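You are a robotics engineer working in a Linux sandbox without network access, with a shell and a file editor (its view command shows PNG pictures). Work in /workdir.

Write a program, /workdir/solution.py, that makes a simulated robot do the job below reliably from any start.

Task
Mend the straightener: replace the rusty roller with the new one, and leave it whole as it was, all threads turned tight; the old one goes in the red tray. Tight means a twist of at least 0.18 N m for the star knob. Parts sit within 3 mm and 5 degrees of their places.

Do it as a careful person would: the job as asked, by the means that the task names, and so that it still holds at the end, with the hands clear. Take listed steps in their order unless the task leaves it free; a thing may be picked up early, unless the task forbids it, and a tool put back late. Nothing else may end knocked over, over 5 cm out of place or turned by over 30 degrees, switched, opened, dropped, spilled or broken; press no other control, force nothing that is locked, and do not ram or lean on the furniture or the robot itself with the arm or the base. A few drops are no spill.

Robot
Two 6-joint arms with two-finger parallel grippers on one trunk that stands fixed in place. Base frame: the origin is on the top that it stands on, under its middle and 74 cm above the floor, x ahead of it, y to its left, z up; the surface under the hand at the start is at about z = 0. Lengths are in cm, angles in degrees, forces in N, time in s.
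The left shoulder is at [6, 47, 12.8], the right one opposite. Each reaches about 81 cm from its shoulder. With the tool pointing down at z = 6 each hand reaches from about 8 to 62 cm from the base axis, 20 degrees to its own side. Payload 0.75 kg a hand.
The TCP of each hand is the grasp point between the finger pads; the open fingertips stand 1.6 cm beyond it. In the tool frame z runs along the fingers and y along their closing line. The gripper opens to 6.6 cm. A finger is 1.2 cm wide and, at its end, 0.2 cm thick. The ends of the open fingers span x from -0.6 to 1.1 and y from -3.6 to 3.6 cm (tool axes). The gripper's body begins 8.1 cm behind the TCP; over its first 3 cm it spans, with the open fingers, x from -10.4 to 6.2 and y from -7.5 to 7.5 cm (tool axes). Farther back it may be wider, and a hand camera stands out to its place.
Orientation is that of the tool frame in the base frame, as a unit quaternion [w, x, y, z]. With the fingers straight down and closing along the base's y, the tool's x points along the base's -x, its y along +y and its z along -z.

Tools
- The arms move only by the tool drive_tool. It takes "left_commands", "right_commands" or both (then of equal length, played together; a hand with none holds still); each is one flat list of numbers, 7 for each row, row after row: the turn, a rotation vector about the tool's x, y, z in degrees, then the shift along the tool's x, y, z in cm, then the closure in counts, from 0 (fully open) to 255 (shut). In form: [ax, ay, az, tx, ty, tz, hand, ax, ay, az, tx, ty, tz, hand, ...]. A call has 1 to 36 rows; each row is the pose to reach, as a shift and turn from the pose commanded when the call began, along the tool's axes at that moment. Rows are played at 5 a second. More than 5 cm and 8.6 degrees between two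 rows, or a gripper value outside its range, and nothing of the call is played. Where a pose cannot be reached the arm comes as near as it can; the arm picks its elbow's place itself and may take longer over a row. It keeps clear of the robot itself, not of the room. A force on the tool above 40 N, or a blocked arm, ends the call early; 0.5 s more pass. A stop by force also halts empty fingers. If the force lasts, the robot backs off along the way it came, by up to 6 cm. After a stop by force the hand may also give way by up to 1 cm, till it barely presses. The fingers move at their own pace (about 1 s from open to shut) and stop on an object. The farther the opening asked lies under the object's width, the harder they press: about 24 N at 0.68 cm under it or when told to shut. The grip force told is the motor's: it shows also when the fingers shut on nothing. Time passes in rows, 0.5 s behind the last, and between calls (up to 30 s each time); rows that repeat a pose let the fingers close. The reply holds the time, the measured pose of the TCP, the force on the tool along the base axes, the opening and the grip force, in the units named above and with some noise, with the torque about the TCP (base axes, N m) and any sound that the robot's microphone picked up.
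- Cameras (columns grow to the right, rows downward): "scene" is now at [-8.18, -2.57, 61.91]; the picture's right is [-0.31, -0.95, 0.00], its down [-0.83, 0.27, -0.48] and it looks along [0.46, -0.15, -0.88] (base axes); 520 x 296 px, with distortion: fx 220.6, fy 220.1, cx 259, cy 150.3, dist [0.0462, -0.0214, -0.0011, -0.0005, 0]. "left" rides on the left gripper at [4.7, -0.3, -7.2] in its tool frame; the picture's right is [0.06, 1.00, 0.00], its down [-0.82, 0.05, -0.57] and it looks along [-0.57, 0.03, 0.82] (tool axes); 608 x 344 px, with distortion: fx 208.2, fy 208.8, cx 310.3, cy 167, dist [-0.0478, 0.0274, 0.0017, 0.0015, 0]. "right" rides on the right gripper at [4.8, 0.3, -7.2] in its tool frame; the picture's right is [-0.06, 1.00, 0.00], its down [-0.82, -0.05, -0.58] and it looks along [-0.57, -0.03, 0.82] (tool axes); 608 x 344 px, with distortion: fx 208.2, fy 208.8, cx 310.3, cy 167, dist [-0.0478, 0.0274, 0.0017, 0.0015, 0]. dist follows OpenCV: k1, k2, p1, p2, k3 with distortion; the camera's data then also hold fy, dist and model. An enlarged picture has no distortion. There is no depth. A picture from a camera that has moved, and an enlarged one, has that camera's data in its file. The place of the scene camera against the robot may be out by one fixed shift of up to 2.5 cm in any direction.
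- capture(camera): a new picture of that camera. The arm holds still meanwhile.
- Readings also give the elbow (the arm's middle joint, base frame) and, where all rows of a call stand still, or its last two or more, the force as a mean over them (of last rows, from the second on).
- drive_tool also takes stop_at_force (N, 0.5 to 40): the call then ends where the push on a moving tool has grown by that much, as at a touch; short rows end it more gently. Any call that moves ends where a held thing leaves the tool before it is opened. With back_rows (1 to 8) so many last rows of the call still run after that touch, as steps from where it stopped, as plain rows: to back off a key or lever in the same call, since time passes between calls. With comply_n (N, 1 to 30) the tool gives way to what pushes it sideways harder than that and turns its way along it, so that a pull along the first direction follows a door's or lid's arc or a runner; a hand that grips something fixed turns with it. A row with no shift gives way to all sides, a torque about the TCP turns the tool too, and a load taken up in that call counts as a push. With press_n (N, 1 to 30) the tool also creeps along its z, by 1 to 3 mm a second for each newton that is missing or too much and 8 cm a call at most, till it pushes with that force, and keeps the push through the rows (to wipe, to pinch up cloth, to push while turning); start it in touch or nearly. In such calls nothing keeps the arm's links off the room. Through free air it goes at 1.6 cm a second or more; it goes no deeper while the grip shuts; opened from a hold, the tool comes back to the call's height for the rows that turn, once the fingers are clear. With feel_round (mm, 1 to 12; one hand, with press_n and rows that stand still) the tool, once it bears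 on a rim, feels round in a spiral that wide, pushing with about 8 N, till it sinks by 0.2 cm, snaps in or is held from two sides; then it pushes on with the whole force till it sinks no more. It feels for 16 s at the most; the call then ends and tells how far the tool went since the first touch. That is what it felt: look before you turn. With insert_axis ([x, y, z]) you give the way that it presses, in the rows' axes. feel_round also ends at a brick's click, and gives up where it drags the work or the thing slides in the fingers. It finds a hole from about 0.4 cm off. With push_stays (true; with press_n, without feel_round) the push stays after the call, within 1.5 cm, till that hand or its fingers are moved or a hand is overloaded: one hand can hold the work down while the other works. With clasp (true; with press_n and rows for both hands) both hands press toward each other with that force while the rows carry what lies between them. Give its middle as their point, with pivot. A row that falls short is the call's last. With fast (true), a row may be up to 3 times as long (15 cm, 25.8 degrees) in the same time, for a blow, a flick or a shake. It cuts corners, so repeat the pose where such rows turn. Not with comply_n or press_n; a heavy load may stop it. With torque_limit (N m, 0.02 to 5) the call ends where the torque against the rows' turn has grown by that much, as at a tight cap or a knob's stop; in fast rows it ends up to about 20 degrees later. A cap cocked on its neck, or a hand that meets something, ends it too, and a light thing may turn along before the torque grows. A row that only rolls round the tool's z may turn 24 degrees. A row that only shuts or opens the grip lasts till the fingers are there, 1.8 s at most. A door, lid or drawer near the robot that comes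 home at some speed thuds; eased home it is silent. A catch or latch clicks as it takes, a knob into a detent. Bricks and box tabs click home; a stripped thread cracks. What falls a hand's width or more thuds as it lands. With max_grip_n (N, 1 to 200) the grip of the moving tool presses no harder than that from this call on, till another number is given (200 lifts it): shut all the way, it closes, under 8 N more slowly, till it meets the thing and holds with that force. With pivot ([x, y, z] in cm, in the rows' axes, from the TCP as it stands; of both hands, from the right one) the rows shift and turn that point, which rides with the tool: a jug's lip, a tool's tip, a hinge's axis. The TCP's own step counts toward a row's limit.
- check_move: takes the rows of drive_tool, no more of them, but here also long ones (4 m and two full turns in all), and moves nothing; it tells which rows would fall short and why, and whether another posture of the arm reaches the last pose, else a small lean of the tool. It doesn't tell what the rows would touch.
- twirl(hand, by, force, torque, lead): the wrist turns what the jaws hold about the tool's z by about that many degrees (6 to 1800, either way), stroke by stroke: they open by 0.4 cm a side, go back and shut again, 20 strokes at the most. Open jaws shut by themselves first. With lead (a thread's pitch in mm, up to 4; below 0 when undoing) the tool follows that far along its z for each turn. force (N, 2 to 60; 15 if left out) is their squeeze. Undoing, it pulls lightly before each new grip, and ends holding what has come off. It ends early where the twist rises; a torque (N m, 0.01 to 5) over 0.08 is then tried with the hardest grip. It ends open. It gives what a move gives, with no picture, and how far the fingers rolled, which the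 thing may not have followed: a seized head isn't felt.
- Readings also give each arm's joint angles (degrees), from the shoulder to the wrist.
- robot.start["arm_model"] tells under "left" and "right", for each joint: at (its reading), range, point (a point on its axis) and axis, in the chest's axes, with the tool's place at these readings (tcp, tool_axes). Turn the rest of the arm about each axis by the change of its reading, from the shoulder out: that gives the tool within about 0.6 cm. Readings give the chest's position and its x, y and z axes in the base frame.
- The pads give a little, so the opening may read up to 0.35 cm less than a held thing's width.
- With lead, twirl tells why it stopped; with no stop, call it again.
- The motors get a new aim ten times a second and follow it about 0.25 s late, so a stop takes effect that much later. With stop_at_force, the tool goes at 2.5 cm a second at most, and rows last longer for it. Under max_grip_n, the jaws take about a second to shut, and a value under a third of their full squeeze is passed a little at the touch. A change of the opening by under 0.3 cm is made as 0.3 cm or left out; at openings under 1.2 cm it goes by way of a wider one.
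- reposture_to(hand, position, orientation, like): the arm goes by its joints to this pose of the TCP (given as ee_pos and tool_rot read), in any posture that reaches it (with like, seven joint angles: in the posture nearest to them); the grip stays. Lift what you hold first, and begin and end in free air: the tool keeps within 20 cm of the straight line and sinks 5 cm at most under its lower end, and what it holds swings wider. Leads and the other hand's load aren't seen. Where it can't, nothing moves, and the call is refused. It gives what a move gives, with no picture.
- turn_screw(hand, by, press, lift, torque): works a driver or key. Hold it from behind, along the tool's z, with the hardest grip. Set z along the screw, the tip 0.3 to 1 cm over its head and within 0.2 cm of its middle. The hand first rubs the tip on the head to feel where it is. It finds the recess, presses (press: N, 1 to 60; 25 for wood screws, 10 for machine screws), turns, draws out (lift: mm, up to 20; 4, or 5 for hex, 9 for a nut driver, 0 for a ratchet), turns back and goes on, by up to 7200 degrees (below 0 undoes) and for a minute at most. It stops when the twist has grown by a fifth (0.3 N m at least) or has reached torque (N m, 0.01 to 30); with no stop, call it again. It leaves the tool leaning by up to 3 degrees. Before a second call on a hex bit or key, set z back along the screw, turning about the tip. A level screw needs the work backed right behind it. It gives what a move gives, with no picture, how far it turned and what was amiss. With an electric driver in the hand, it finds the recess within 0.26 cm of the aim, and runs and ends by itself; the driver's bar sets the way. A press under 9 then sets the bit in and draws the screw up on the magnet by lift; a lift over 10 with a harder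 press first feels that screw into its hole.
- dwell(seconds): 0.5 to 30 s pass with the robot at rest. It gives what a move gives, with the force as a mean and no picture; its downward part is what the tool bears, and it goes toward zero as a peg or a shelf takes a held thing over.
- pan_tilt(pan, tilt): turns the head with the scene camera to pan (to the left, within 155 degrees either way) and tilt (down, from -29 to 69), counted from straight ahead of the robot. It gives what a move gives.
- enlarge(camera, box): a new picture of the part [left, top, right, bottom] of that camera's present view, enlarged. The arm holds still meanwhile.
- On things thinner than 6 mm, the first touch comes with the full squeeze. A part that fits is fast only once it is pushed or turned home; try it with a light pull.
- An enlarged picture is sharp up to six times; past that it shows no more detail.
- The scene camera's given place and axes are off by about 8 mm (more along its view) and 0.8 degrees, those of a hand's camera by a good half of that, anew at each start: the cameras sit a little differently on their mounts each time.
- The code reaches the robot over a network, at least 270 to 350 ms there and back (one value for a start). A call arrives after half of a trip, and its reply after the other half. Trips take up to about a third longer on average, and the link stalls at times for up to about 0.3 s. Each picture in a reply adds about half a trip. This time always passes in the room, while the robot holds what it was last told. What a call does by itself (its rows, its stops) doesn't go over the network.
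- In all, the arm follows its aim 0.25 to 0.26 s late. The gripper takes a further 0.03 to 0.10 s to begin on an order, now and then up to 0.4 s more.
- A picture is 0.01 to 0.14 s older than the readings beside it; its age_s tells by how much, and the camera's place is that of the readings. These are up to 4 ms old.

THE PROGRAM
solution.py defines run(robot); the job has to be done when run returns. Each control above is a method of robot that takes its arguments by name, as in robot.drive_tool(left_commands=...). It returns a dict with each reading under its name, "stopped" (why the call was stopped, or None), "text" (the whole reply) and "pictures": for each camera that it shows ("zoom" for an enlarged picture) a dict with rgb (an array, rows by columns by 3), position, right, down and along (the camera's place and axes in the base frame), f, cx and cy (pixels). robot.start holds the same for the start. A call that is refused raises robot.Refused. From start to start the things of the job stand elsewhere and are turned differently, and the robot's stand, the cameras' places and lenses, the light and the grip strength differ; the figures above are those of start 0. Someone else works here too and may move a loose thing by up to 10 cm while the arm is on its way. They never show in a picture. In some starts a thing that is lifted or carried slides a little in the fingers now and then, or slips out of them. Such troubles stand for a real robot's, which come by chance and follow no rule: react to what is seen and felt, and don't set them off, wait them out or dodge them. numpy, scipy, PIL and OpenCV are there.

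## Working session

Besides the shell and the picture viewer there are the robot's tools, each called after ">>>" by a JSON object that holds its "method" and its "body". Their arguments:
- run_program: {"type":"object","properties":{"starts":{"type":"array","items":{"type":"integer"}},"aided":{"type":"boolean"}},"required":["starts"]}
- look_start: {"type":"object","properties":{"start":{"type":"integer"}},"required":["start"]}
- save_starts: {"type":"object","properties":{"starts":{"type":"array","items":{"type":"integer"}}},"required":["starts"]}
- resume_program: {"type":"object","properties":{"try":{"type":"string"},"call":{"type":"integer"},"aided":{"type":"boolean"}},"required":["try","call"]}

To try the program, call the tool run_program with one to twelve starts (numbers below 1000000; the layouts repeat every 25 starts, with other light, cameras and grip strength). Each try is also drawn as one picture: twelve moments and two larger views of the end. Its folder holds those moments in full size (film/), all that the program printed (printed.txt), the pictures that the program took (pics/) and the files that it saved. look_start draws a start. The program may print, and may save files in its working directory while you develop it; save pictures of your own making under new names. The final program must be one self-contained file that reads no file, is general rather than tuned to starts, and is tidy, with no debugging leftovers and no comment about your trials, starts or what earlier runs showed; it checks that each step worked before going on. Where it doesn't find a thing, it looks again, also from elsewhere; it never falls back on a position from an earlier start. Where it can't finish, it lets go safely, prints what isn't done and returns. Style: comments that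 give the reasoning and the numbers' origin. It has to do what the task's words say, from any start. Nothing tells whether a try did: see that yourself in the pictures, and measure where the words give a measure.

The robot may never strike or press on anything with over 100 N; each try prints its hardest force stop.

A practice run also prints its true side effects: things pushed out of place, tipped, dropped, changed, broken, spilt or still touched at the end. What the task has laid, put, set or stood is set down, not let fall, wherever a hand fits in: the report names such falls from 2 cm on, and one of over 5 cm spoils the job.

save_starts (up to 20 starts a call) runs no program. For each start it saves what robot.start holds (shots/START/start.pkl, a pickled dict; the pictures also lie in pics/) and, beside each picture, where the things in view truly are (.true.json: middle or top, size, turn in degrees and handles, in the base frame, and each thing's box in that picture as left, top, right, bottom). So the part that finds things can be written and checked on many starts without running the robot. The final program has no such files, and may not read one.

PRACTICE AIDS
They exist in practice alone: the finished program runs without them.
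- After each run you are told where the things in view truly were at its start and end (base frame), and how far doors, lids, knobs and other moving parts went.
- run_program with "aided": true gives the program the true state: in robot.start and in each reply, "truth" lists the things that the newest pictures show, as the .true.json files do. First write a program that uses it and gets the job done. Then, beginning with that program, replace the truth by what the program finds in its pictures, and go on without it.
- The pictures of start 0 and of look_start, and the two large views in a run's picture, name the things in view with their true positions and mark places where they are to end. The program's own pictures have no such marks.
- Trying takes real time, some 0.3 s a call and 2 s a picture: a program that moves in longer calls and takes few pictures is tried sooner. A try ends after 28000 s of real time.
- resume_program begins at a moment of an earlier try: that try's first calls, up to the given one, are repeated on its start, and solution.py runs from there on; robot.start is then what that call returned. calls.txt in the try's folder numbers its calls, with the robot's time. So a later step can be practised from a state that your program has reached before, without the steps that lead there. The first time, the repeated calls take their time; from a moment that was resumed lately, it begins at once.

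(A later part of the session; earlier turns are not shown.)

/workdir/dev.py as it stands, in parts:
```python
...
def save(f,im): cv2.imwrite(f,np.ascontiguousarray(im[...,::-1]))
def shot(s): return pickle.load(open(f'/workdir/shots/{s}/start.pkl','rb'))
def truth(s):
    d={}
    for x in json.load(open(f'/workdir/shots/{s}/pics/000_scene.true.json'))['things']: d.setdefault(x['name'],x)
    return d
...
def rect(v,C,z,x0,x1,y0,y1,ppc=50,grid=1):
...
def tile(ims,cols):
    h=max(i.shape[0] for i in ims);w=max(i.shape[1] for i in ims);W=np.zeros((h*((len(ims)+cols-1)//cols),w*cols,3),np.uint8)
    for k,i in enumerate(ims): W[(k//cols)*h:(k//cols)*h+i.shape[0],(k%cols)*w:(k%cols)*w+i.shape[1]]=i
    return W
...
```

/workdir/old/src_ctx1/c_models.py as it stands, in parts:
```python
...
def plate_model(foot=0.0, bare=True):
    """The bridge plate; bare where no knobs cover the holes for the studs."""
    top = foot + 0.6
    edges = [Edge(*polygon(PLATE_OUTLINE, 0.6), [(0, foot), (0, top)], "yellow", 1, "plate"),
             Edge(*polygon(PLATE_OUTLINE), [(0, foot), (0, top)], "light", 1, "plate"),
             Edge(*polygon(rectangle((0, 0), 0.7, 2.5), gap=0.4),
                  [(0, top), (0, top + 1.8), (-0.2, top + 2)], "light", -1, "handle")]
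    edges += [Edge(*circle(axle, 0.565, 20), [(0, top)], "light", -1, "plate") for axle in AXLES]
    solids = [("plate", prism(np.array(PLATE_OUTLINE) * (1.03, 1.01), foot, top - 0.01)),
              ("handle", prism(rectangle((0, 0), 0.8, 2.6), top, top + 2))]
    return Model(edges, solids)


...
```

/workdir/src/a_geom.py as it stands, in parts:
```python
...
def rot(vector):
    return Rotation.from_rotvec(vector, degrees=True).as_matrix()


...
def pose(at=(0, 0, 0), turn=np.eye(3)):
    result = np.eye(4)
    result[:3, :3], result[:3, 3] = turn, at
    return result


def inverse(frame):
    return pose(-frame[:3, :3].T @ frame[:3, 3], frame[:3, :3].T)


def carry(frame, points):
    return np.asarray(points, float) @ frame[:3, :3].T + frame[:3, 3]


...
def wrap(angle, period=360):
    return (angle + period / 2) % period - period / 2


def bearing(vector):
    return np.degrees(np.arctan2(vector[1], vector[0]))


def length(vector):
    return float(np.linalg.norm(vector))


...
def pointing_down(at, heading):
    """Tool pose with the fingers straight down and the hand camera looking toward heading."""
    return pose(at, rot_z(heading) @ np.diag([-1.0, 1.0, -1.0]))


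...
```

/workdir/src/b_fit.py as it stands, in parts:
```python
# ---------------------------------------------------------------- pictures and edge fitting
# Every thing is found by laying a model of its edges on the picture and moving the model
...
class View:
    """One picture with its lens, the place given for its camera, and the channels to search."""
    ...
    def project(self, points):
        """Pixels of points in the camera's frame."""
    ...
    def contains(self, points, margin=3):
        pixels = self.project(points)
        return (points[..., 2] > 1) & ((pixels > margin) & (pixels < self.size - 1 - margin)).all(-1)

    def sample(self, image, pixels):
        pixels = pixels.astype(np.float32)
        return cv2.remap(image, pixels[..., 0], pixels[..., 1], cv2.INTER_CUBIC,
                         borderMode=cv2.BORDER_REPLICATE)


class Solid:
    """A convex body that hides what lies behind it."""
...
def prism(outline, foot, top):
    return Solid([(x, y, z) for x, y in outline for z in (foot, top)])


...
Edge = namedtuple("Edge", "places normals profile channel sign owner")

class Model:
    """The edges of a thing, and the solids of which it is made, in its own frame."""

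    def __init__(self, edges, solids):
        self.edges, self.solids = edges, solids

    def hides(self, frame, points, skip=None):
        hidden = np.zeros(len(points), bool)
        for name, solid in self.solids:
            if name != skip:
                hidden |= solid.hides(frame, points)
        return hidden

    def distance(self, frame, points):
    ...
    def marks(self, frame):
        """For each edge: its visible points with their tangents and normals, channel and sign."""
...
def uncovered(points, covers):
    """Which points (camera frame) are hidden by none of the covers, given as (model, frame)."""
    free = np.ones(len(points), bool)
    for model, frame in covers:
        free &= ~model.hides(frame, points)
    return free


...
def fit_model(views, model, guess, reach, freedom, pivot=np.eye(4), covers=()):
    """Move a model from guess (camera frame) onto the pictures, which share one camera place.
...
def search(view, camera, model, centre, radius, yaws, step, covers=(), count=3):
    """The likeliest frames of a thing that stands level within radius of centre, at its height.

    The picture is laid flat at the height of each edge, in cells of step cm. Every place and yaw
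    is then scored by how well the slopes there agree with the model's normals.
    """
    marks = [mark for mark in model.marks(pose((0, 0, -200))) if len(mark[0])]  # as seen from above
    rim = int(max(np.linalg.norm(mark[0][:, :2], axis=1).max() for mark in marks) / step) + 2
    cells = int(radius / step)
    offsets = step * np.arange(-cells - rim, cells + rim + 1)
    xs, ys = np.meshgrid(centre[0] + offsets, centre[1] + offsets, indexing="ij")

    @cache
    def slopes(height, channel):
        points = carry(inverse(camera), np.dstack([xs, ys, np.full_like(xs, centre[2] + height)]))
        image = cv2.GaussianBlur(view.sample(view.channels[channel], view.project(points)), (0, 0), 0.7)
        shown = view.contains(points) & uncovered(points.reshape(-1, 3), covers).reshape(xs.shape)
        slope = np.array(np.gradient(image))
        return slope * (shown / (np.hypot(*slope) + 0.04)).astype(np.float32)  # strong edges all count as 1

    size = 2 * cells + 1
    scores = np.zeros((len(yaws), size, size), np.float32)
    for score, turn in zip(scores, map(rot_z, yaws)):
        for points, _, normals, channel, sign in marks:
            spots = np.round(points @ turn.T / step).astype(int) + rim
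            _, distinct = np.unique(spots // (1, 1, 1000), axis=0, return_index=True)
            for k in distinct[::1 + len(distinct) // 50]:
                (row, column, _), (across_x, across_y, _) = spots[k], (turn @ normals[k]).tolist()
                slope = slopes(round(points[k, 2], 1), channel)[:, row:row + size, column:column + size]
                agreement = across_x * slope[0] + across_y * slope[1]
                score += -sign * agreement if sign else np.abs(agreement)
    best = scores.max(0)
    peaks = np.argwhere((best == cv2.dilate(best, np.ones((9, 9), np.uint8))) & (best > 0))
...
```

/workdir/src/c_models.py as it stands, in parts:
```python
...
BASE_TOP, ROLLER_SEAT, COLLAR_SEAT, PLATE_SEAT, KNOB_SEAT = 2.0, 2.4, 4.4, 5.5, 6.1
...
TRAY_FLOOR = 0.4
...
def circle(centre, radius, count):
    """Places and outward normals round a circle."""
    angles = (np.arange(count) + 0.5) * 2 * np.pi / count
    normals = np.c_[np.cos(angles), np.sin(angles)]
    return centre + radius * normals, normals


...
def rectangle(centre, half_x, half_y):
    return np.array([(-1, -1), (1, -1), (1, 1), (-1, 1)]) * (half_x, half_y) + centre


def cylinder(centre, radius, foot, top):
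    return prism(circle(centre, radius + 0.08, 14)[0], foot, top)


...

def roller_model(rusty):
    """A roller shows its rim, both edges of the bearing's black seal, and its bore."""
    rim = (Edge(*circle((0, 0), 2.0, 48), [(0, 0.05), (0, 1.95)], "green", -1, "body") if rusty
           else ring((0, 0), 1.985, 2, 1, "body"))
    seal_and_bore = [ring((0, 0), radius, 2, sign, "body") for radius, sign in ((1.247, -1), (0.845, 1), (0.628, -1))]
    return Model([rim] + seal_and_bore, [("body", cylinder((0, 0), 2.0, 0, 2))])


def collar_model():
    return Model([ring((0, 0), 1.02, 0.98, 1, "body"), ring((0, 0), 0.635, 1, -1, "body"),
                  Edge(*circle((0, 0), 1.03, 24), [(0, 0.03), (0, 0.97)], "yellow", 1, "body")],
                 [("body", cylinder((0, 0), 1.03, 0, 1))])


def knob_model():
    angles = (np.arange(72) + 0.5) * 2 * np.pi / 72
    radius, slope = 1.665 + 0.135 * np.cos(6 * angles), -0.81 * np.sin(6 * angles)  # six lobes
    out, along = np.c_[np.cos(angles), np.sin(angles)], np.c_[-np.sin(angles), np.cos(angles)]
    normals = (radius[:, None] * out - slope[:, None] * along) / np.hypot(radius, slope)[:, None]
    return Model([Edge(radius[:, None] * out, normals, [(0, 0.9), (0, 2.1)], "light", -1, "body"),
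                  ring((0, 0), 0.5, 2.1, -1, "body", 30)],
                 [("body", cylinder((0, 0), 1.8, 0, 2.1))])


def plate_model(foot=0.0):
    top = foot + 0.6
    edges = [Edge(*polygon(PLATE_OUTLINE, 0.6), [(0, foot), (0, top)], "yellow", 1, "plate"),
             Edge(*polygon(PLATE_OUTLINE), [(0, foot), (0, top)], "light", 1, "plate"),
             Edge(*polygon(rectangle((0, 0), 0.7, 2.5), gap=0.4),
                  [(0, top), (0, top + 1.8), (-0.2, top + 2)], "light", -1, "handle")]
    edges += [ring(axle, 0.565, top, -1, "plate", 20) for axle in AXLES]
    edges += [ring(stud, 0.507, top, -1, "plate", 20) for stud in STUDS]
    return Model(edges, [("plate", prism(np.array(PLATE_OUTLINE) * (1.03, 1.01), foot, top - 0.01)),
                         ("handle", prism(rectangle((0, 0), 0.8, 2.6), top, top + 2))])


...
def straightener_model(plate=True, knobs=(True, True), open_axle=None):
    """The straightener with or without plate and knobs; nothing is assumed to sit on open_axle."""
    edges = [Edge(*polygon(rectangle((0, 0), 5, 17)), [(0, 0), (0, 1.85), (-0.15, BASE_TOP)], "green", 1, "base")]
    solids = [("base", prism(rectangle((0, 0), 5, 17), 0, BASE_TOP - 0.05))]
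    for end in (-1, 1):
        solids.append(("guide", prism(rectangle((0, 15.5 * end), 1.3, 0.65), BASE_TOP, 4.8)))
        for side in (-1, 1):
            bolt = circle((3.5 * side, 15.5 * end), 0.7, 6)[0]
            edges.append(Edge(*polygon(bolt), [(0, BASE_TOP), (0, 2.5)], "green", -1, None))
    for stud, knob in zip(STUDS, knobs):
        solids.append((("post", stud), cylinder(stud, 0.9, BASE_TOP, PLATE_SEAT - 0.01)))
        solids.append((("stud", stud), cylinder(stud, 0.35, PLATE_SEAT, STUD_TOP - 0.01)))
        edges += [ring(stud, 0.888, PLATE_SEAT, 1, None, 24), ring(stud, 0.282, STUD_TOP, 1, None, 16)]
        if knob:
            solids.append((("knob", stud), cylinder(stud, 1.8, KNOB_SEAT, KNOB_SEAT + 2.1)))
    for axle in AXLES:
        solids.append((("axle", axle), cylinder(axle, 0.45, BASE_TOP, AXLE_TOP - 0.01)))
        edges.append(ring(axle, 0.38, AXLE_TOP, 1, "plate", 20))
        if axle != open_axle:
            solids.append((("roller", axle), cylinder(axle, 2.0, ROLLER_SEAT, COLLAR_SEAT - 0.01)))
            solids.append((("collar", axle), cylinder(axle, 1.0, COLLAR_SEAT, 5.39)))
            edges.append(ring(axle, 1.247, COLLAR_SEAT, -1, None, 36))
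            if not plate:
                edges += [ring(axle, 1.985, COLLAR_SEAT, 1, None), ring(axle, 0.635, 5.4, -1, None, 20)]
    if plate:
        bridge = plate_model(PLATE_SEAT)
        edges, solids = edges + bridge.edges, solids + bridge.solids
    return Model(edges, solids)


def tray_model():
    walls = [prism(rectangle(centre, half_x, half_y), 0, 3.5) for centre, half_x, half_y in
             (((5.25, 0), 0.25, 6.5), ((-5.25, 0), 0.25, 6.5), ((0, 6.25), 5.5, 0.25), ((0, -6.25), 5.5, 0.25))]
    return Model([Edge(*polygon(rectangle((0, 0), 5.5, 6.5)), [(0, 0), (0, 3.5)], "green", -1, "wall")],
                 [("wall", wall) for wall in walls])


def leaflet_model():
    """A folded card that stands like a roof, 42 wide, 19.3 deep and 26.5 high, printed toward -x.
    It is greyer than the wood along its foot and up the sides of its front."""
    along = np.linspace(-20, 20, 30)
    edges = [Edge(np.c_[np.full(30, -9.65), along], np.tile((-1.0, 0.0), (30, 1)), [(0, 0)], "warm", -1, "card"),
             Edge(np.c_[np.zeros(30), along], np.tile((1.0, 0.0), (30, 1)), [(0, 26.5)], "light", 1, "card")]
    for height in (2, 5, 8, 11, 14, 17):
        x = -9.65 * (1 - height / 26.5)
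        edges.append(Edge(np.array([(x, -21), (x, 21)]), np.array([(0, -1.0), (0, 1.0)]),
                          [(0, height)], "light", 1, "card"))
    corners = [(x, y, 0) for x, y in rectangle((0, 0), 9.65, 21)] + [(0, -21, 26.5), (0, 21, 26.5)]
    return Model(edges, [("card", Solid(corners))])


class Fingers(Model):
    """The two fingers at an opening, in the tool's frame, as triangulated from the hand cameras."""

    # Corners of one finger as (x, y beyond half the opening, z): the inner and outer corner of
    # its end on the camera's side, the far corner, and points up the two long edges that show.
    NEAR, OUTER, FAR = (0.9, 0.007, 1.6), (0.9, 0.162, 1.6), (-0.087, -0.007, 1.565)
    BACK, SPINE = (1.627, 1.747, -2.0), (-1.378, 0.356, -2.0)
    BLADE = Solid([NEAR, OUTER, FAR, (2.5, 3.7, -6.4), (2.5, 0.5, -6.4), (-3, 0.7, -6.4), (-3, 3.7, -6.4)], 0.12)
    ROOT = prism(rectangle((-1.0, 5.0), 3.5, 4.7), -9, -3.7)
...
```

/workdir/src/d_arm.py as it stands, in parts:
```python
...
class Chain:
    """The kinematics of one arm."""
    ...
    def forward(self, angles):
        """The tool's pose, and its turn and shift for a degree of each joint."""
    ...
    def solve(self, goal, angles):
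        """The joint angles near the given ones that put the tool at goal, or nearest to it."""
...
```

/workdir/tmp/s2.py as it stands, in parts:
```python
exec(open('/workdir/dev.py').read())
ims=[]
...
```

View /workdir/tmp/a.png

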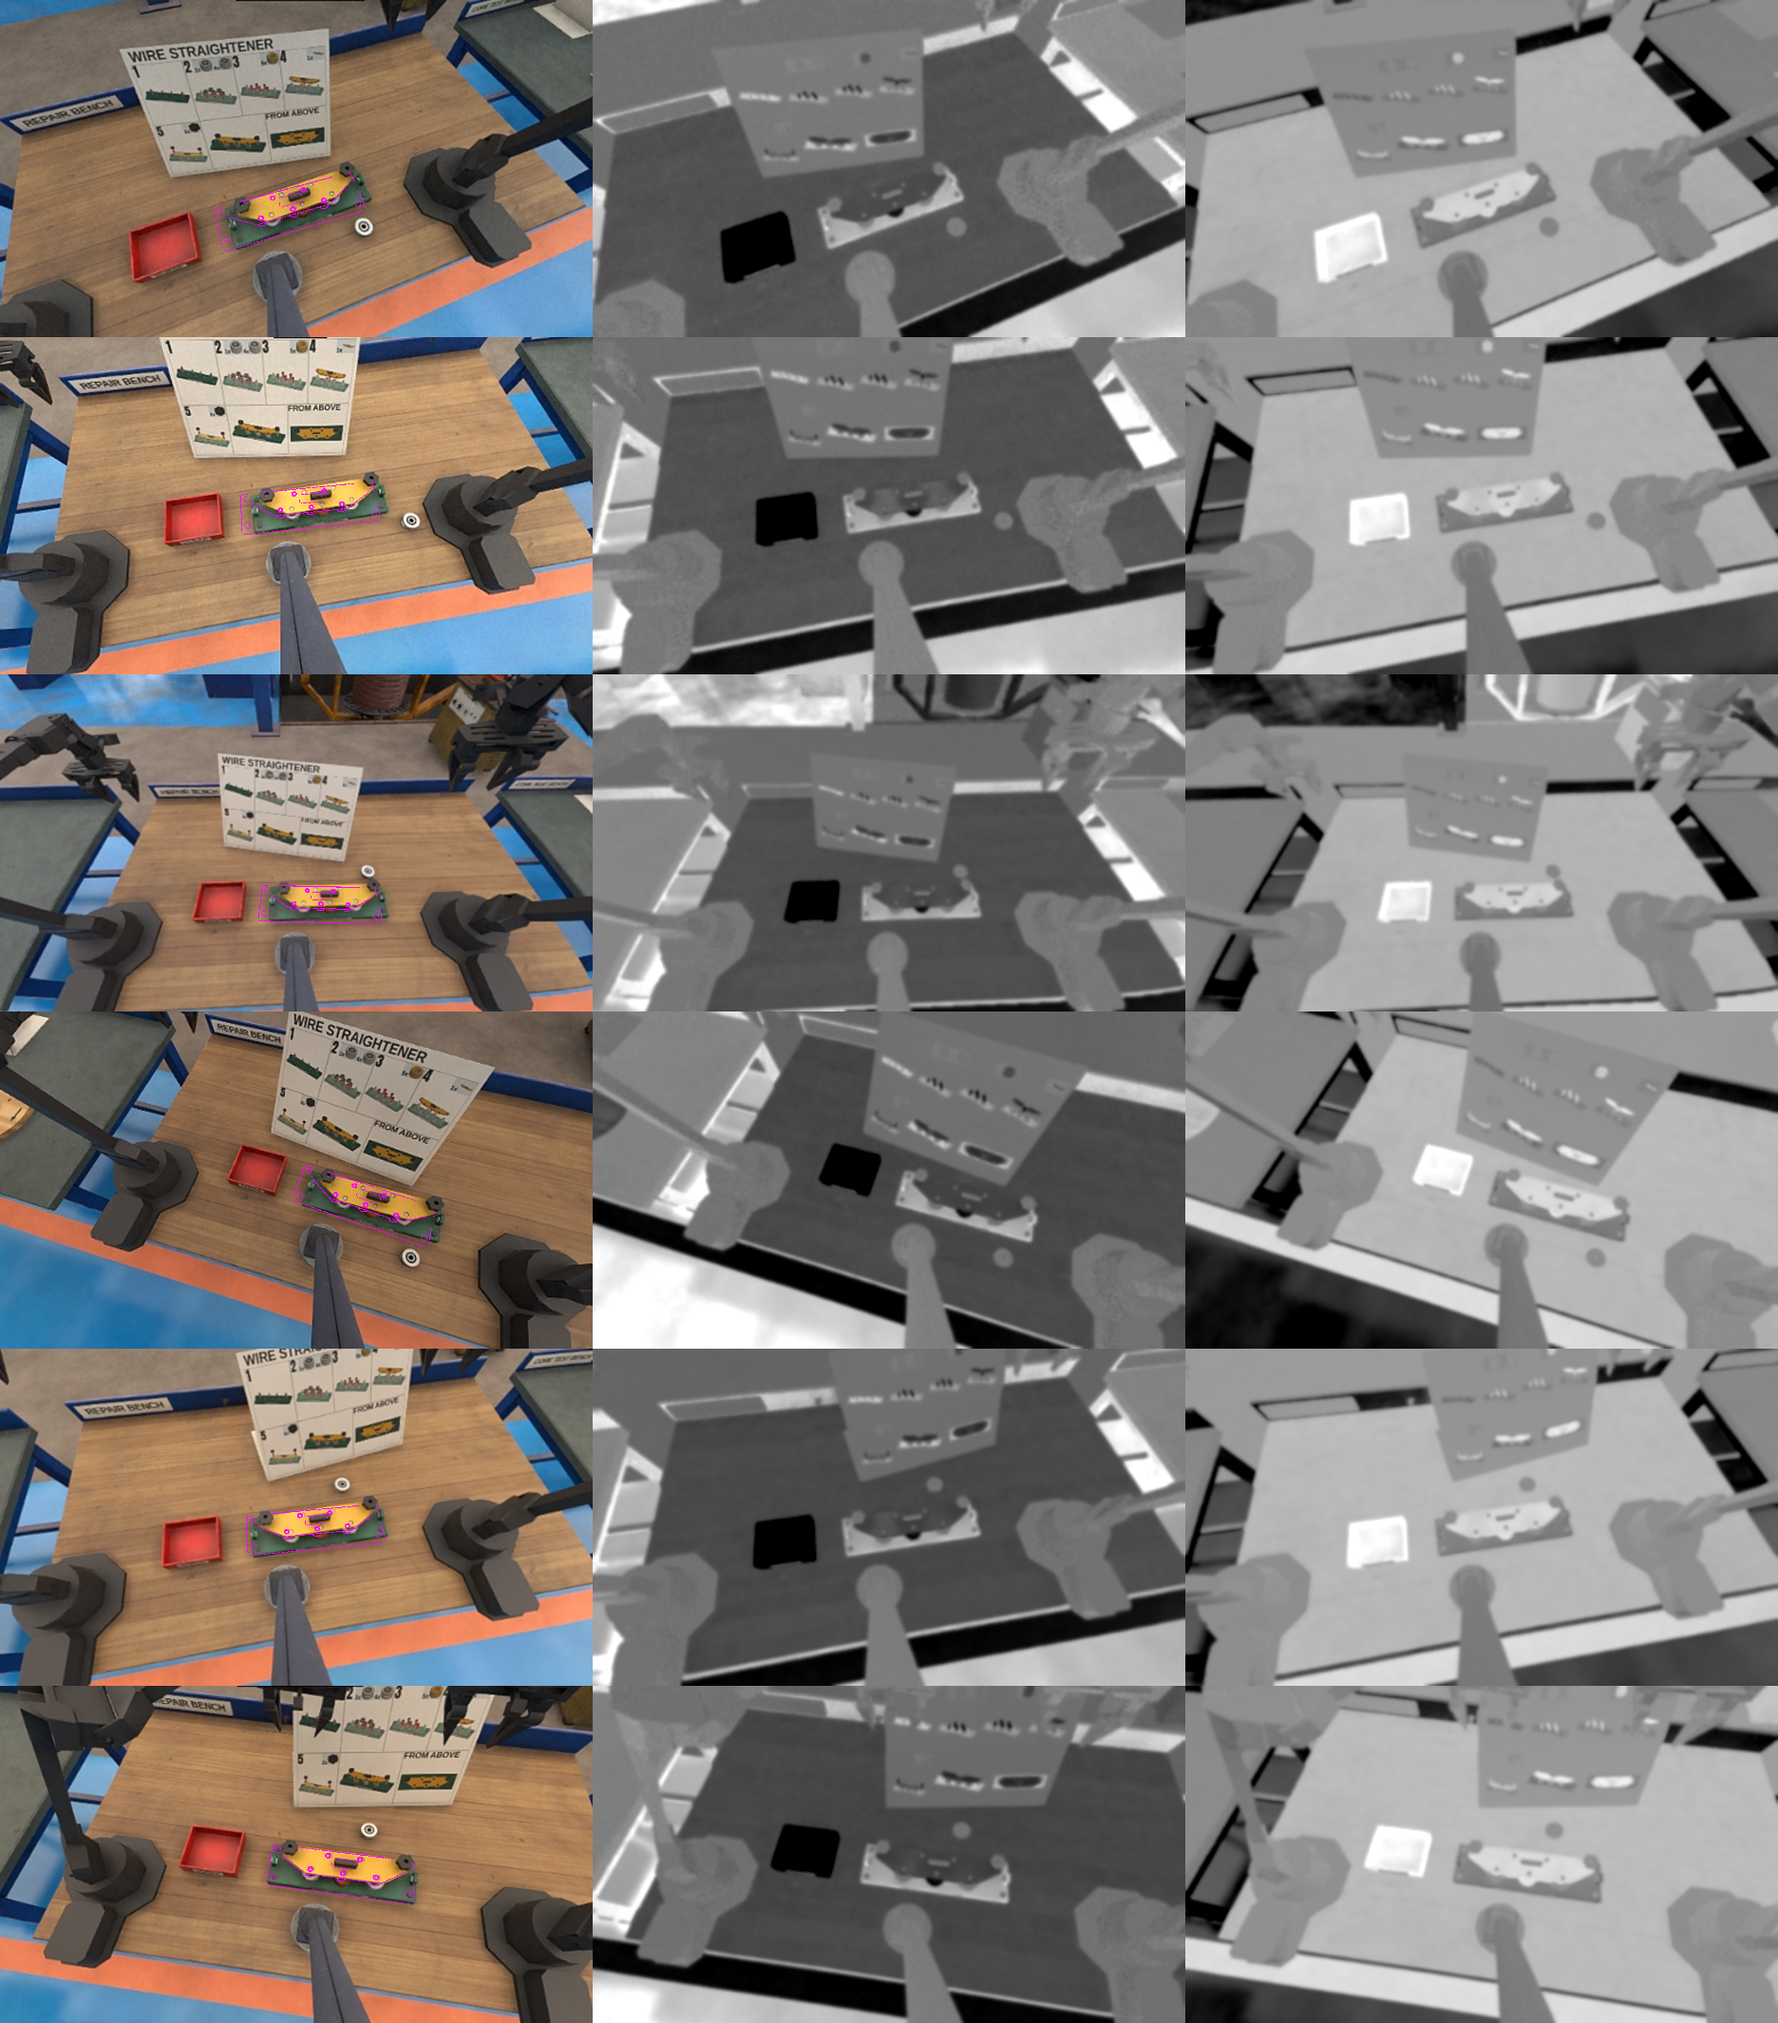

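```bash
cd /workdir; python3 - <<'EOF'
p='/workdir/src/b_fit.py';s=open(p).read()
s=s.replace('''    marks = [mark for mark in model.marks(pose((0, 0, -200))) if len(mark[0])]  # as seen from above
    rim = int(max(np.linalg.norm(mark[0][:, :2], axis=1).max() for mark in marks) / step) + 2
''','''    rim = int(max(np.linalg.norm(edge.places, axis=1).max() for edge in model.edges) / step) + 2
''')
s=s.replace('''        for points, _, normals, channel, sign in marks:
            spots''','''        for points, _, normals, channel, sign in model.marks(inverse(camera) @ pose(centre, turn)):
            spots''')
s=s.replace("(np.hypot(*slope) + 0.04)).astype(np.float32)  # strong edges all count as 1","(np.hypot(*slope) + 0.1)).astype(np.float32)  # no edge counts above 1")
s=s.replace('''class Model:
    """The edges of a thing, and the solids of which it is made, in its own frame."""

    def __init__(self, edges, solids):
        self.edges, self.solids = edges, solids
''','''# A tint names points on a thing and the range within which a channel lies there.
Tint = namedtuple("Tint", "points channel low high")


class Model:
    """The edges of a thing, the solids of which it is made and its colour, in its own frame."""

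    def __init__(self, edges, solids, tint=None):
        self.edges, self.solids, self.tint = edges, solids, tint

    def colour(self, view, frame, covers=()):
        """The tint's channel on the thing if it stood at frame; NaN where it would not show."""
        points = carry(frame, self.tint.points)
        points = points[view.contains(points) & uncovered(points, covers)]
        if len(points) < 3:
            return np.nan
        return float(np.median(view.sample(view.channels[self.tint.channel], view.project(points)[None])))

    def has_colour(self, view, frame, covers=()):
        return self.tint.low < self.colour(view, frame, covers) < self.tint.high
''')
open(p,'w').write(s)
p='/workdir/src/c_models.py';s=open(p).read()
s=s.replace('''def roller_model(rusty):''','''def spots(radius, height):
    """Points round a circle on a level face, at which to take its colour."""
    return np.c_[circle((0, 0), radius, 16)[0], np.full(16, height)]


def roller_model(rusty):''')
s=s.replace('''    return Model([rim] + seal_and_bore, [("body", cylinder((0, 0), 2.0, 0, 2))])''','''    return Model([rim] + seal_and_bore, [("body", cylinder((0, 0), 2.0, 0, 2))],
                 Tint(spots(1.6, 2), "green", *((-2, -0.45) if rusty else (-0.3, 0.3))))''')
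s=s.replace('''[("body", cylinder((0, 0), 1.03, 0, 1))])''','''[("body", cylinder((0, 0), 1.03, 0, 1))], Tint(spots(0.8, 1), "yellow", 0.3, 2))''')
s=s.replace('''[("body", cylinder((0, 0), 1.8, 0, 2.1))])''','''[("body", cylinder((0, 0), 1.8, 0, 2.1))], Tint(spots(1.1, 2.1), "warm", -0.3, 0.3))''')
s=s.replace('''                         ("handle", prism(rectangle((0, 0), 0.8, 2.6), top, top + 2))])''','''                         ("handle", prism(rectangle((0, 0), 0.8, 2.6), top, top + 2))],
                 Tint([(2.6, y, top) for y in range(-11, 12)], "yellow", 0.3, 2))''')
s=s.replace('''    return Model(edges, solids)


def tray_model''','''    return Model(edges, solids, Tint([(-4.5, y, BASE_TOP) for y in range(-14, 15)], "green", 0.1, 2))


def tray_model''')
s=s.replace('''[("wall", wall) for wall in walls])''','''[("wall", wall) for wall in walls], Tint(spots(4, TRAY_FLOOR), "green", -3, -0.8))''')
a=s.index('def leaflet_model');b=s.index('class Fingers')
s=s[:a]+'''def leaflet_model():
    """A folded card that stands like a roof, 42 wide, 19.3 deep and 26.5 high, printed toward -x.
    It is greyer than the wood along its foot and up the sides of its front."""
    edges = [Edge(np.array([(-9.65, y) for y in range(-20, 21, 2)]), np.tile((-1.0, 0.0), (21, 1)),
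                  [(0, 0)], "warm", -1, "card")]
    face = []
    for height in range(1, 12):
        x = -9.65 * (1 - height / 26.5)
        edges.append(Edge(np.array([(x, -21), (x, 21)]), np.array([(0, -1.0), (0, 1.0)]),
                          [(0, height)], "warm", -1, "card"))
        face += [(x, y, height) for y in range(-18, 19, 6)]
    corners = [(x, y, 0) for x, y in rectangle((0, 0), 9.65, 21)] + [(0, -21, 26.5), (0, 21, 26.5)]
    return Model(edges, [("card", Solid(corners))], Tint(face, "warm", -0.25, 0.28))


'''+s[b:]
open(p,'w').write(s)
EOF
cat > tmp/s1.py <<'EOF'
exec(open('/workdir/dev.py').read())
import time
def rep(v,m,fs,cov=()): return ' '.join(f'({f.share:.2f},{m.colour(v,f.frame,cov):.2f})' for f in fs)
for s in range(30):
    v=View(shot(s)['pictures']['scene']);t=truth(s);C=v.given;t0=time.time()
    m=straightener_model();cs=search(v,C,m,np.array([20,0,0.]),32,np.arange(0,360,4),.6,count=2)
    fs=[fit_model([v],m,inverse(C)@c,2,[.6,.6,3,1.5,1.5,2]) for c in cs];f=max(fs,key=lambda f:f.count);W=C@f.frame
    Mt=pose((14,t['bridge plate']['centre'][1],0));t1=time.time()
    line=f'{s} {cs[0][:2,3]-W[:2,3]} {rep(v,m,fs)} {t1-t0:.1f}s'
    C=Mt@inverse(f.frame);cov=[(m,f.frame)]
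    cs=search(v,C,tray_model(),np.array([20,0,0.]),40,np.arange(-90,90,6),.5,cov,2);fs=[fit_model([v],tray_model(),inverse(C)@c,1,[.3,.3,3,1,1,.3]) for c in cs]
    line+=f' tray {(C@fs[0].frame)[:2,3]-t["red tray"]["top"][:2]} {rep(v,tray_model(),fs)}'
    cs=search(v,C,leaflet_model(),np.array([35,0,0.]),30,np.arange(-44,46,2),.7,cov,2);fs=[fit_model([v],leaflet_model(),inverse(C)@c,1,[.3,.3,2,1,1,.3]) for c in cs]
    L=C@fs[0].frame
    line+=f' leaf {L[:2,3]-t["leaflet"]["centre"][:2]} {bearing(L[:,0])-wrap(t["leaflet"]["yaw"],90):.1f}' if 'leaflet' in t else f' leaf abs {L[:2,3]} {bearing(L[:,0]):.0f}'
    line+=f' {rep(v,leaflet_model(),fs)}';cov.append((leaflet_model(),fs[0].frame))
    r=roller_model(False);cs=search(v,C,r,np.array([15,0,0.]),45,[0],.25,cov,2);fs=[fit_model([v],r,inverse(C)@c,.4,[.3,.3,.1,.5,.5,.3]) for c in cs]
    line+=f' roller {cs[0][:2,3]-t["new roller"]["centre"][:2]} {rep(v,r,fs)}'
    print(line)
EOF
python3 tmp/s1.py
```

```text
0 [-0.15  0.25] (0.72,0.31) (0.31,-0.13) 3.3s tray [ 0.87 -0.4 ] (0.35,-1.38) (0.32,-0.38) leaf [ 0.   -0.17] 0.2 (0.72,0.13) (0.44,0.38) roller [-0.25  0.15] (0.96,-0.06) (0.15,-0.36)
1 [-0.4  -0.16] (0.69,0.40) (0.29,-0.05) 3.3s tray [0.01 0.24] (0.34,-1.28) (0.31,-0.31) leaf [-0.22  0.08] -0.4 (0.72,0.08) (0.42,0.31) roller [-0.35 -0.1 ] (0.90,-0.02) (0.24,0.01)
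2 [0.62 0.05] (0.67,0.26) (0.23,0.41) 3.2s tray [0.09 0.22] (0.41,-1.46) (0.34,-0.42) leaf [-0.    0.38] 0.3 (0.84,0.17) (0.40,0.41) roller [ 0.1 -0.1] (0.62,-0.08) (0.28,-0.12)
3 [-0.4   0.13] (0.70,0.37) (0.39,0.32) 3.2s tray [-0.08 -0.08] (0.30,-1.32) (0.25,-0.31) leaf [0.07 0.2 ] 0.1 (0.79,0.10) (0.37,0.34) roller [ 0.05 -0.15] (0.88,-0.03) (0.17,-0.32)
4 [-0.19 -0.09] (0.67,0.29) (0.20,0.39) 3.3s tray [0.1  0.29] (0.41,-1.35) (0.36,-0.38) leaf [-0.01  0.15] -0.3 (0.81,0.13) (0.47,0.37) roller [-0.25 -0.35] (0.67,-0.10) (0.19,-0.36)
5 [0.69 0.01] (0.72,0.34) (0.38,0.30) 3.6s tray [-0.09 -0.12] (0.29,-1.34) (0.27,-0.29) leaf [0.13 0.37] 0.2 (0.74,0.11) (0.40,0.35) roller [ 0.1 -0.1] (0.62,-0.05) (0.21,-0.05)
6 [-0.19  0.17] (0.72,0.32) (0.31,-0.13) 3.8s tray [-0.1   0.35] (0.44,-1.37) (0.28,-0.59) leaf [-0.55  0.92] -0.5 (0.65,0.15) (0.37,0.39) roller [-0.15 -0.05] (0.88,-0.07) (0.22,-0.36)
7 [-0.46 -0.09] (0.69,0.33) (0.35,0.29) 3.9s tray [0.15 0.34] (0.49,-1.29) (0.34,-0.33) leaf [-0.18  0.13] -0.0 (0.74,0.11) (0.49,0.34) roller [-0.35 -0.15] (0.69,-0.05) (0.10,-0.32)
8 [-0.64  0.13] (0.68,0.35) (0.29,-0.11) 3.5s tray [0.14 0.13] (0.42,-1.33) (0.37,-0.36) leaf [-0.67  1.31] -0.4 (0.56,0.13) (0.49,0.36) roller [-0.15 -0.15] (0.87,-0.06) (0.14,-0.34)
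9 [-0.32  0.4 ] (0.72,0.37) (0.15,-0.17) 3.2s tray [0.31 0.15] (0.38,-1.26) (0.36,0.10) leaf [0.15 0.19] 0.4 (0.72,0.10) (0.44,0.34) roller [-0.2  -0.05] (0.78,-0.01) (0.18,-0.27)
10 [0.26 0.1 ] (0.64,0.36) (0.35,0.30) 3.3s tray [ 0.11 -0.07] (0.27,-1.31) (0.48,-0.30) leaf [-0.02  0.02] -0.2 (0.77,0.10) (0.35,0.34) roller [-0.1  0.1] (0.66,-0.05) (0.24,0.00)
11 [-0.17  0.28] (0.69,0.40) (0.39,0.36) 3.3s tray [0.06 0.36] (0.46,-1.27) (0.39,-0.30) leaf [-0.12  0.33] 0.0 (0.77,0.08) (0.47,0.30) roller [-0.2   0.05] (0.76,-0.02) (0.38,0.03)
12 [ 0.36 -0.16] (0.70,0.38) (0.38,0.32) 3.2s tray [0.17 0.19] (0.32,-1.34) (0.38,0.01) leaf [ 0.22 -0.08] -0.3 (0.81,0.09) (0.42,0.36) roller [0.05 0.05] (0.76,-0.07) (0.20,-0.31)
13 [0.54 0.19] (0.60,0.30) (0.35,0.25) 3.3s tray [ 0.24 -0.09] (0.28,-1.32) (0.35,-0.05) leaf [0.21 0.09] -0.5 (0.79,0.16) (0.44,0.38) roller [ 0.  -0.1] (0.69,-0.07) (0.11,-0.37)
14 [-0.03  0.34] (0.72,0.33) (0.31,-0.09) 3.3s tray [0.09 0.15] (0.39,-1.29) (0.41,0.02) leaf abs [43.98 -7.54] -5 (0.81,0.11) (0.49,0.35) roller [-0.1 -0.2] (0.76,-0.02) (0.18,-0.30)
15 [-0.76 -0.02] (0.63,0.32) (0.30,-0.10) 3.3s tray [-0.01 -0.02] (0.29,-1.25) (0.27,-0.33) leaf abs [41.05  1.21] -11 (0.70,0.10) (0.49,0.32) roller [-0.15  0.05] (0.53,-0.07) (0.28,-0.01)
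16 [-0.14  0.12] (0.72,0.34) (0.37,0.30) 3.3s tray [0.02 0.28] (0.50,-1.32) (0.42,-0.34) leaf abs [37.28 -2.52] -2 (0.74,0.09) (0.47,0.34) roller [-0.05 -0.05] (0.84,-0.06) (0.16,-0.35)
17 [-0.4   0.21] (0.68,0.31) (0.20,0.21) 3.2s tray [ 0.02 -0.02] (0.31,-1.28) (0.33,-0.35) leaf [-0.14 -0.05] -0.5 (0.77,0.11) (0.44,0.35) roller [-0.1 -0.1] (0.62,-0.08) (0.26,-0.04)
18 [-0.05  0.18] (0.74,0.32) (0.38,0.28) 3.3s tray [ 0.09 -0.08] (0.30,-1.34) (0.31,-0.58) leaf [-0.4   0.89] -0.1 (0.63,0.14) (0.42,0.38) roller [-0.3  0.1] (0.59,-0.10) (0.16,-0.35)
19 [0.01 0.38] (0.73,0.35) (0.43,0.30) 3.3s tray [ 0.25 -0.51] (0.28,-1.33) (0.41,-0.34) leaf [ 0.   -0.19] -0.0 (0.74,0.12) (0.44,0.36) roller [-0.05 -0.05] (0.90,-0.01) (0.33,-0.02)
20 [-0.55  0.11] (0.70,0.29) (0.31,-0.16) 3.7s tray [0.24 0.17] (0.35,-1.35) (0.37,-0.42) leaf [0.23 0.15] 0.5 (0.79,0.15) (0.42,0.39) roller [-0.05 -0.05] (0.87,-0.08) (0.16,-0.39)
21 [-0.24  0.15] (0.68,0.32) (0.15,-0.41) 3.6s tray [0.07 0.39] (0.38,-1.33) (0.29,-0.36) leaf [-0.2  -0.11] -0.6 (0.74,0.08) (0.37,0.31) roller [-0.35 -0.3 ] (0.65,-0.05) (0.17,-0.32)
22 [-0.02  0.22] (0.69,0.34) (0.39,0.30) 3.5s tray [0.12 0.1 ] (0.35,-1.28) (0.30,-0.32) leaf [0.02 0.04] -0.1 (0.84,0.10) (0.42,0.33) roller [-0.15  0.05] (0.64,-0.02) (0.29,-0.31)
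23 [ 0.28 -0.21] (0.69,0.37) (0.39,0.32) 3.6s tray [0.25 0.14] (0.34,-1.27) (0.38,-0.31) leaf [0.35 0.  ] 0.4 (0.86,0.08) (0.44,0.33) roller [0. 0.] (0.79,-0.03) (0.26,0.01)
24 [-0.08  0.11] (0.72,0.33) (0.28,-0.15) 3.4s tray [0.17 0.24] (0.34,-1.31) (0.37,-0.39) leaf [0.19 0.34] -0.0 (0.84,0.17) (0.47,0.39) roller [0.05 0.  ] (0.80,-0.10) (0.16,-0.33)
25 [-0.39  0.5 ] (0.70,0.33) (0.35,0.30) 3.4s tray [0.16 0.17] (0.39,-1.39) (0.36,-0.38) leaf abs [34.62 -0.03] -8 (0.60,0.12) (0.42,0.36) roller [-0.25 -0.1 ] (0.91,-0.08) (0.11,-0.34)
26 [-0.11  0.17] (0.74,0.34) (0.43,0.30) 3.3s tray [0.04 0.28] (0.35,-1.35) (0.20,-0.48) leaf [-0.12  0.19] -0.4 (0.70,0.10) (0.42,0.35) roller [-0.1 -0.1] (0.84,-0.03) (0.30,-0.01)
27 [-0.74  0.08] (0.70,0.31) (0.19,0.47) 3.4s tray [0.33 0.16] (0.30,-1.33) (0.28,-0.34) leaf [-0.1   0.12] -0.1 (0.74,0.12) (0.37,0.36) roller [-0.15 -0.1 ] (0.57,-0.08) (0.17,-0.32)
28 [-0.39 -0.03] (0.70,0.26) (0.38,0.23) 3.3s tray [0.04 0.06] (0.48,-1.39) (0.39,-0.50) leaf [-0.2 -0.1] -0.1 (0.70,0.15) (0.44,0.39) roller [-0.2  -0.15] (0.76,-0.14) (0.19,-0.41)
29 [-0.32  0.1 ] (0.74,0.38) (0.16,0.07) 3.2s tray [0.15 0.31] (0.53,-1.23) (0.39,-0.02) leaf [-0.13  0.37] -0.4 (0.72,0.06) (0.44,0.30) roller [-0.25 -0.1 ] (0.84,-0.00) (0.16,-0.23)
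```

```bash
cd /workdir; cat > tmp/s3.py <<'EOF'
exec(open('/workdir/dev.py').read())
ims=[]
for s in (3,8):
    v=View(shot(s)['pictures']['scene']);t=truth(s);C=v.given;m=straightener_model()
    c=search(v,C,m,np.array([14,-10,0.]),5,np.arange(-8,9,4),.6,count=1)[0];f=fit_model([v],m,inverse(C)@c,2,[.6,.6,3,1.5,1.5,2]);F=f.frame@inverse(pose((14,-10,0)))
    for z in(2,7): ims.append(rect(v,F,z,-20,25,-65,10,ppc=12,grid=5))
save('tmp/a.png',tile(ims,2))
c=Chain(shot(0),'right')
for r in(10,12,13,15,18,22,50,54,57,60):
  for z in (1.9,12):
    out=[]
    for ln in(-30,-15,0,15):
        g=pointing_down((6,-47+r,z),90)@pose(turn=rot([0,ln,0]));q=c.solve(g,np.array([90,10,100,0,70,0.]));e=length(c.forward(q)[0][:3,3]-g[:3,3])
        out.append(f'{ln}:{q[[1,2,4]].round()} {e:.1f}')
    print(r,z,*out)
print(pointing_down((0,0,0),90)@pose(turn=rot([0,15,0])))
EOF
python3 tmp/s3.py
```

```text
10 1.9 -30:[-90. 179.  61.] 0.0 -15:[-59. 173.  51.] 0.0 0:[-38. 165.  53.] 0.0 15:[-22. 158.  59.] 0.0
10 12 -30:[-83. 160.  74.] 0.0 -15:[-67. 154.  77.] 0.0 0:[-51. 149.  82.] 0.0 15:[-37. 145.  88.] 0.0
12 1.9 -30:[-72. 179.  44.] 0.0 -15:[-49. 171.  43.] 0.0 0:[-32. 162.  49.] 0.0 15:[-17. 154.  58.] 0.0
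12 12 -30:[-76. 159.  67.] 0.0 -15:[-60. 153.  72.] 0.0 0:[-46. 147.  79.] 0.0 15:[-33. 142.  86.] 0.0
13 1.9 -30:[-65. 178.  37.] 0.0 -15:[-44. 169.  40.] 0.0 0:[-29. 161.  48.] 0.0 15:[-15. 153.  58.] 0.0
13 12 -30:[-73. 159.  64.] 0.0 -15:[-57. 153.  70.] 0.0 0:[-43. 146.  77.] 0.0 15:[-30. 141.  85.] 0.0
15 1.9 -30:[-51. 176.  26.] 0.0 -15:[-37. 167.  35.] 0.0 0:[-24. 158.  46.] 0.0 15:[-11. 149.  57.] 0.0
15 12 -30:[-66. 158.  58.] 0.0 -15:[-51. 151.  66.] 0.0 0:[-38. 144.  74.] 0.0 15:[-26. 138.  83.] 0.0
18 1.9 -30:[-37. 172.  15.] 0.0 -15:[-28. 162.  31.] 0.0 0:[-17. 152.  45.] 0.0 15:[ -6. 143.  58.] 0.0
18 12 -30:[-56. 156.  50.] 0.0 -15:[-43. 148.  61.] 0.0 0:[-31. 140.  71.] 0.0 15:[-20. 133.  82.] 0.0
22 1.9 -30:[-24. 165.   9.] 0.0 -15:[-18. 155.  28.] 0.0 0:[ -9. 145.  44.] 0.0 15:[  1. 135.  59.] 0.0
22 12 -30:[-44. 152.  42.] 0.0 -15:[-33. 142.  56.] 0.0 0:[-22. 134.  69.] 0.0 15:[-12. 126.  81.] 0.0
50 1.9 -30:[ 22. 107.  21.] 0.0 -15:[28. 94. 44.] 0.0 0:[36. 77. 67.] 0.0 15:[47. 57. 91.] 0.0
50 12 -30:[ 13. 100.  38.] 0.0 -15:[20. 85. 60.] 0.0 0:[30. 67. 83.] 0.0 15:[ 44.  44. 107.] 0.0
54 1.9 -30:[28. 97. 25.] 0.0 -15:[34. 81. 49.] 0.0 0:[44. 62. 74.] 0.0 15:[ 61.  30. 104.] 0.0
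54 12 -30:[20. 89. 41.] 0.0 -15:[28. 72. 65.] 0.0 0:[40. 49. 90.] 0.0 15:[ 55.  25. 115.] 1.8
57 1.9 -30:[33. 88. 29.] 0.0 -15:[40. 71. 54.] 0.0 0:[52. 47. 81.] 0.0 15:[ 64.  25. 105.] 2.5
57 12 -30:[25. 81. 44.] 0.0 -15:[35. 61. 70.] 0.0 0:[ 53.  25. 102.] 0.0 15:[ 55.  25. 114.] 4.6
60 1.9 -30:[38. 79. 33.] 0.0 -15:[47. 59. 60.] 0.0 0:[69. 13. 98.] 0.1 15:[ 64.  25. 105.] 5.4
60 12 -30:[31. 70. 48.] 0.0 -15:[43. 46. 76.] 0.0 0:[ 54.  25. 101.] 2.8 15:[ 56.  25. 113.] 7.3
[[-0.   -1.   -0.    0.  ]
 [-0.97  0.   -0.26  0.  ]
 [ 0.26  0.   -0.97  0.  ]
 [ 0.    0.    0.    1.  ]]
```

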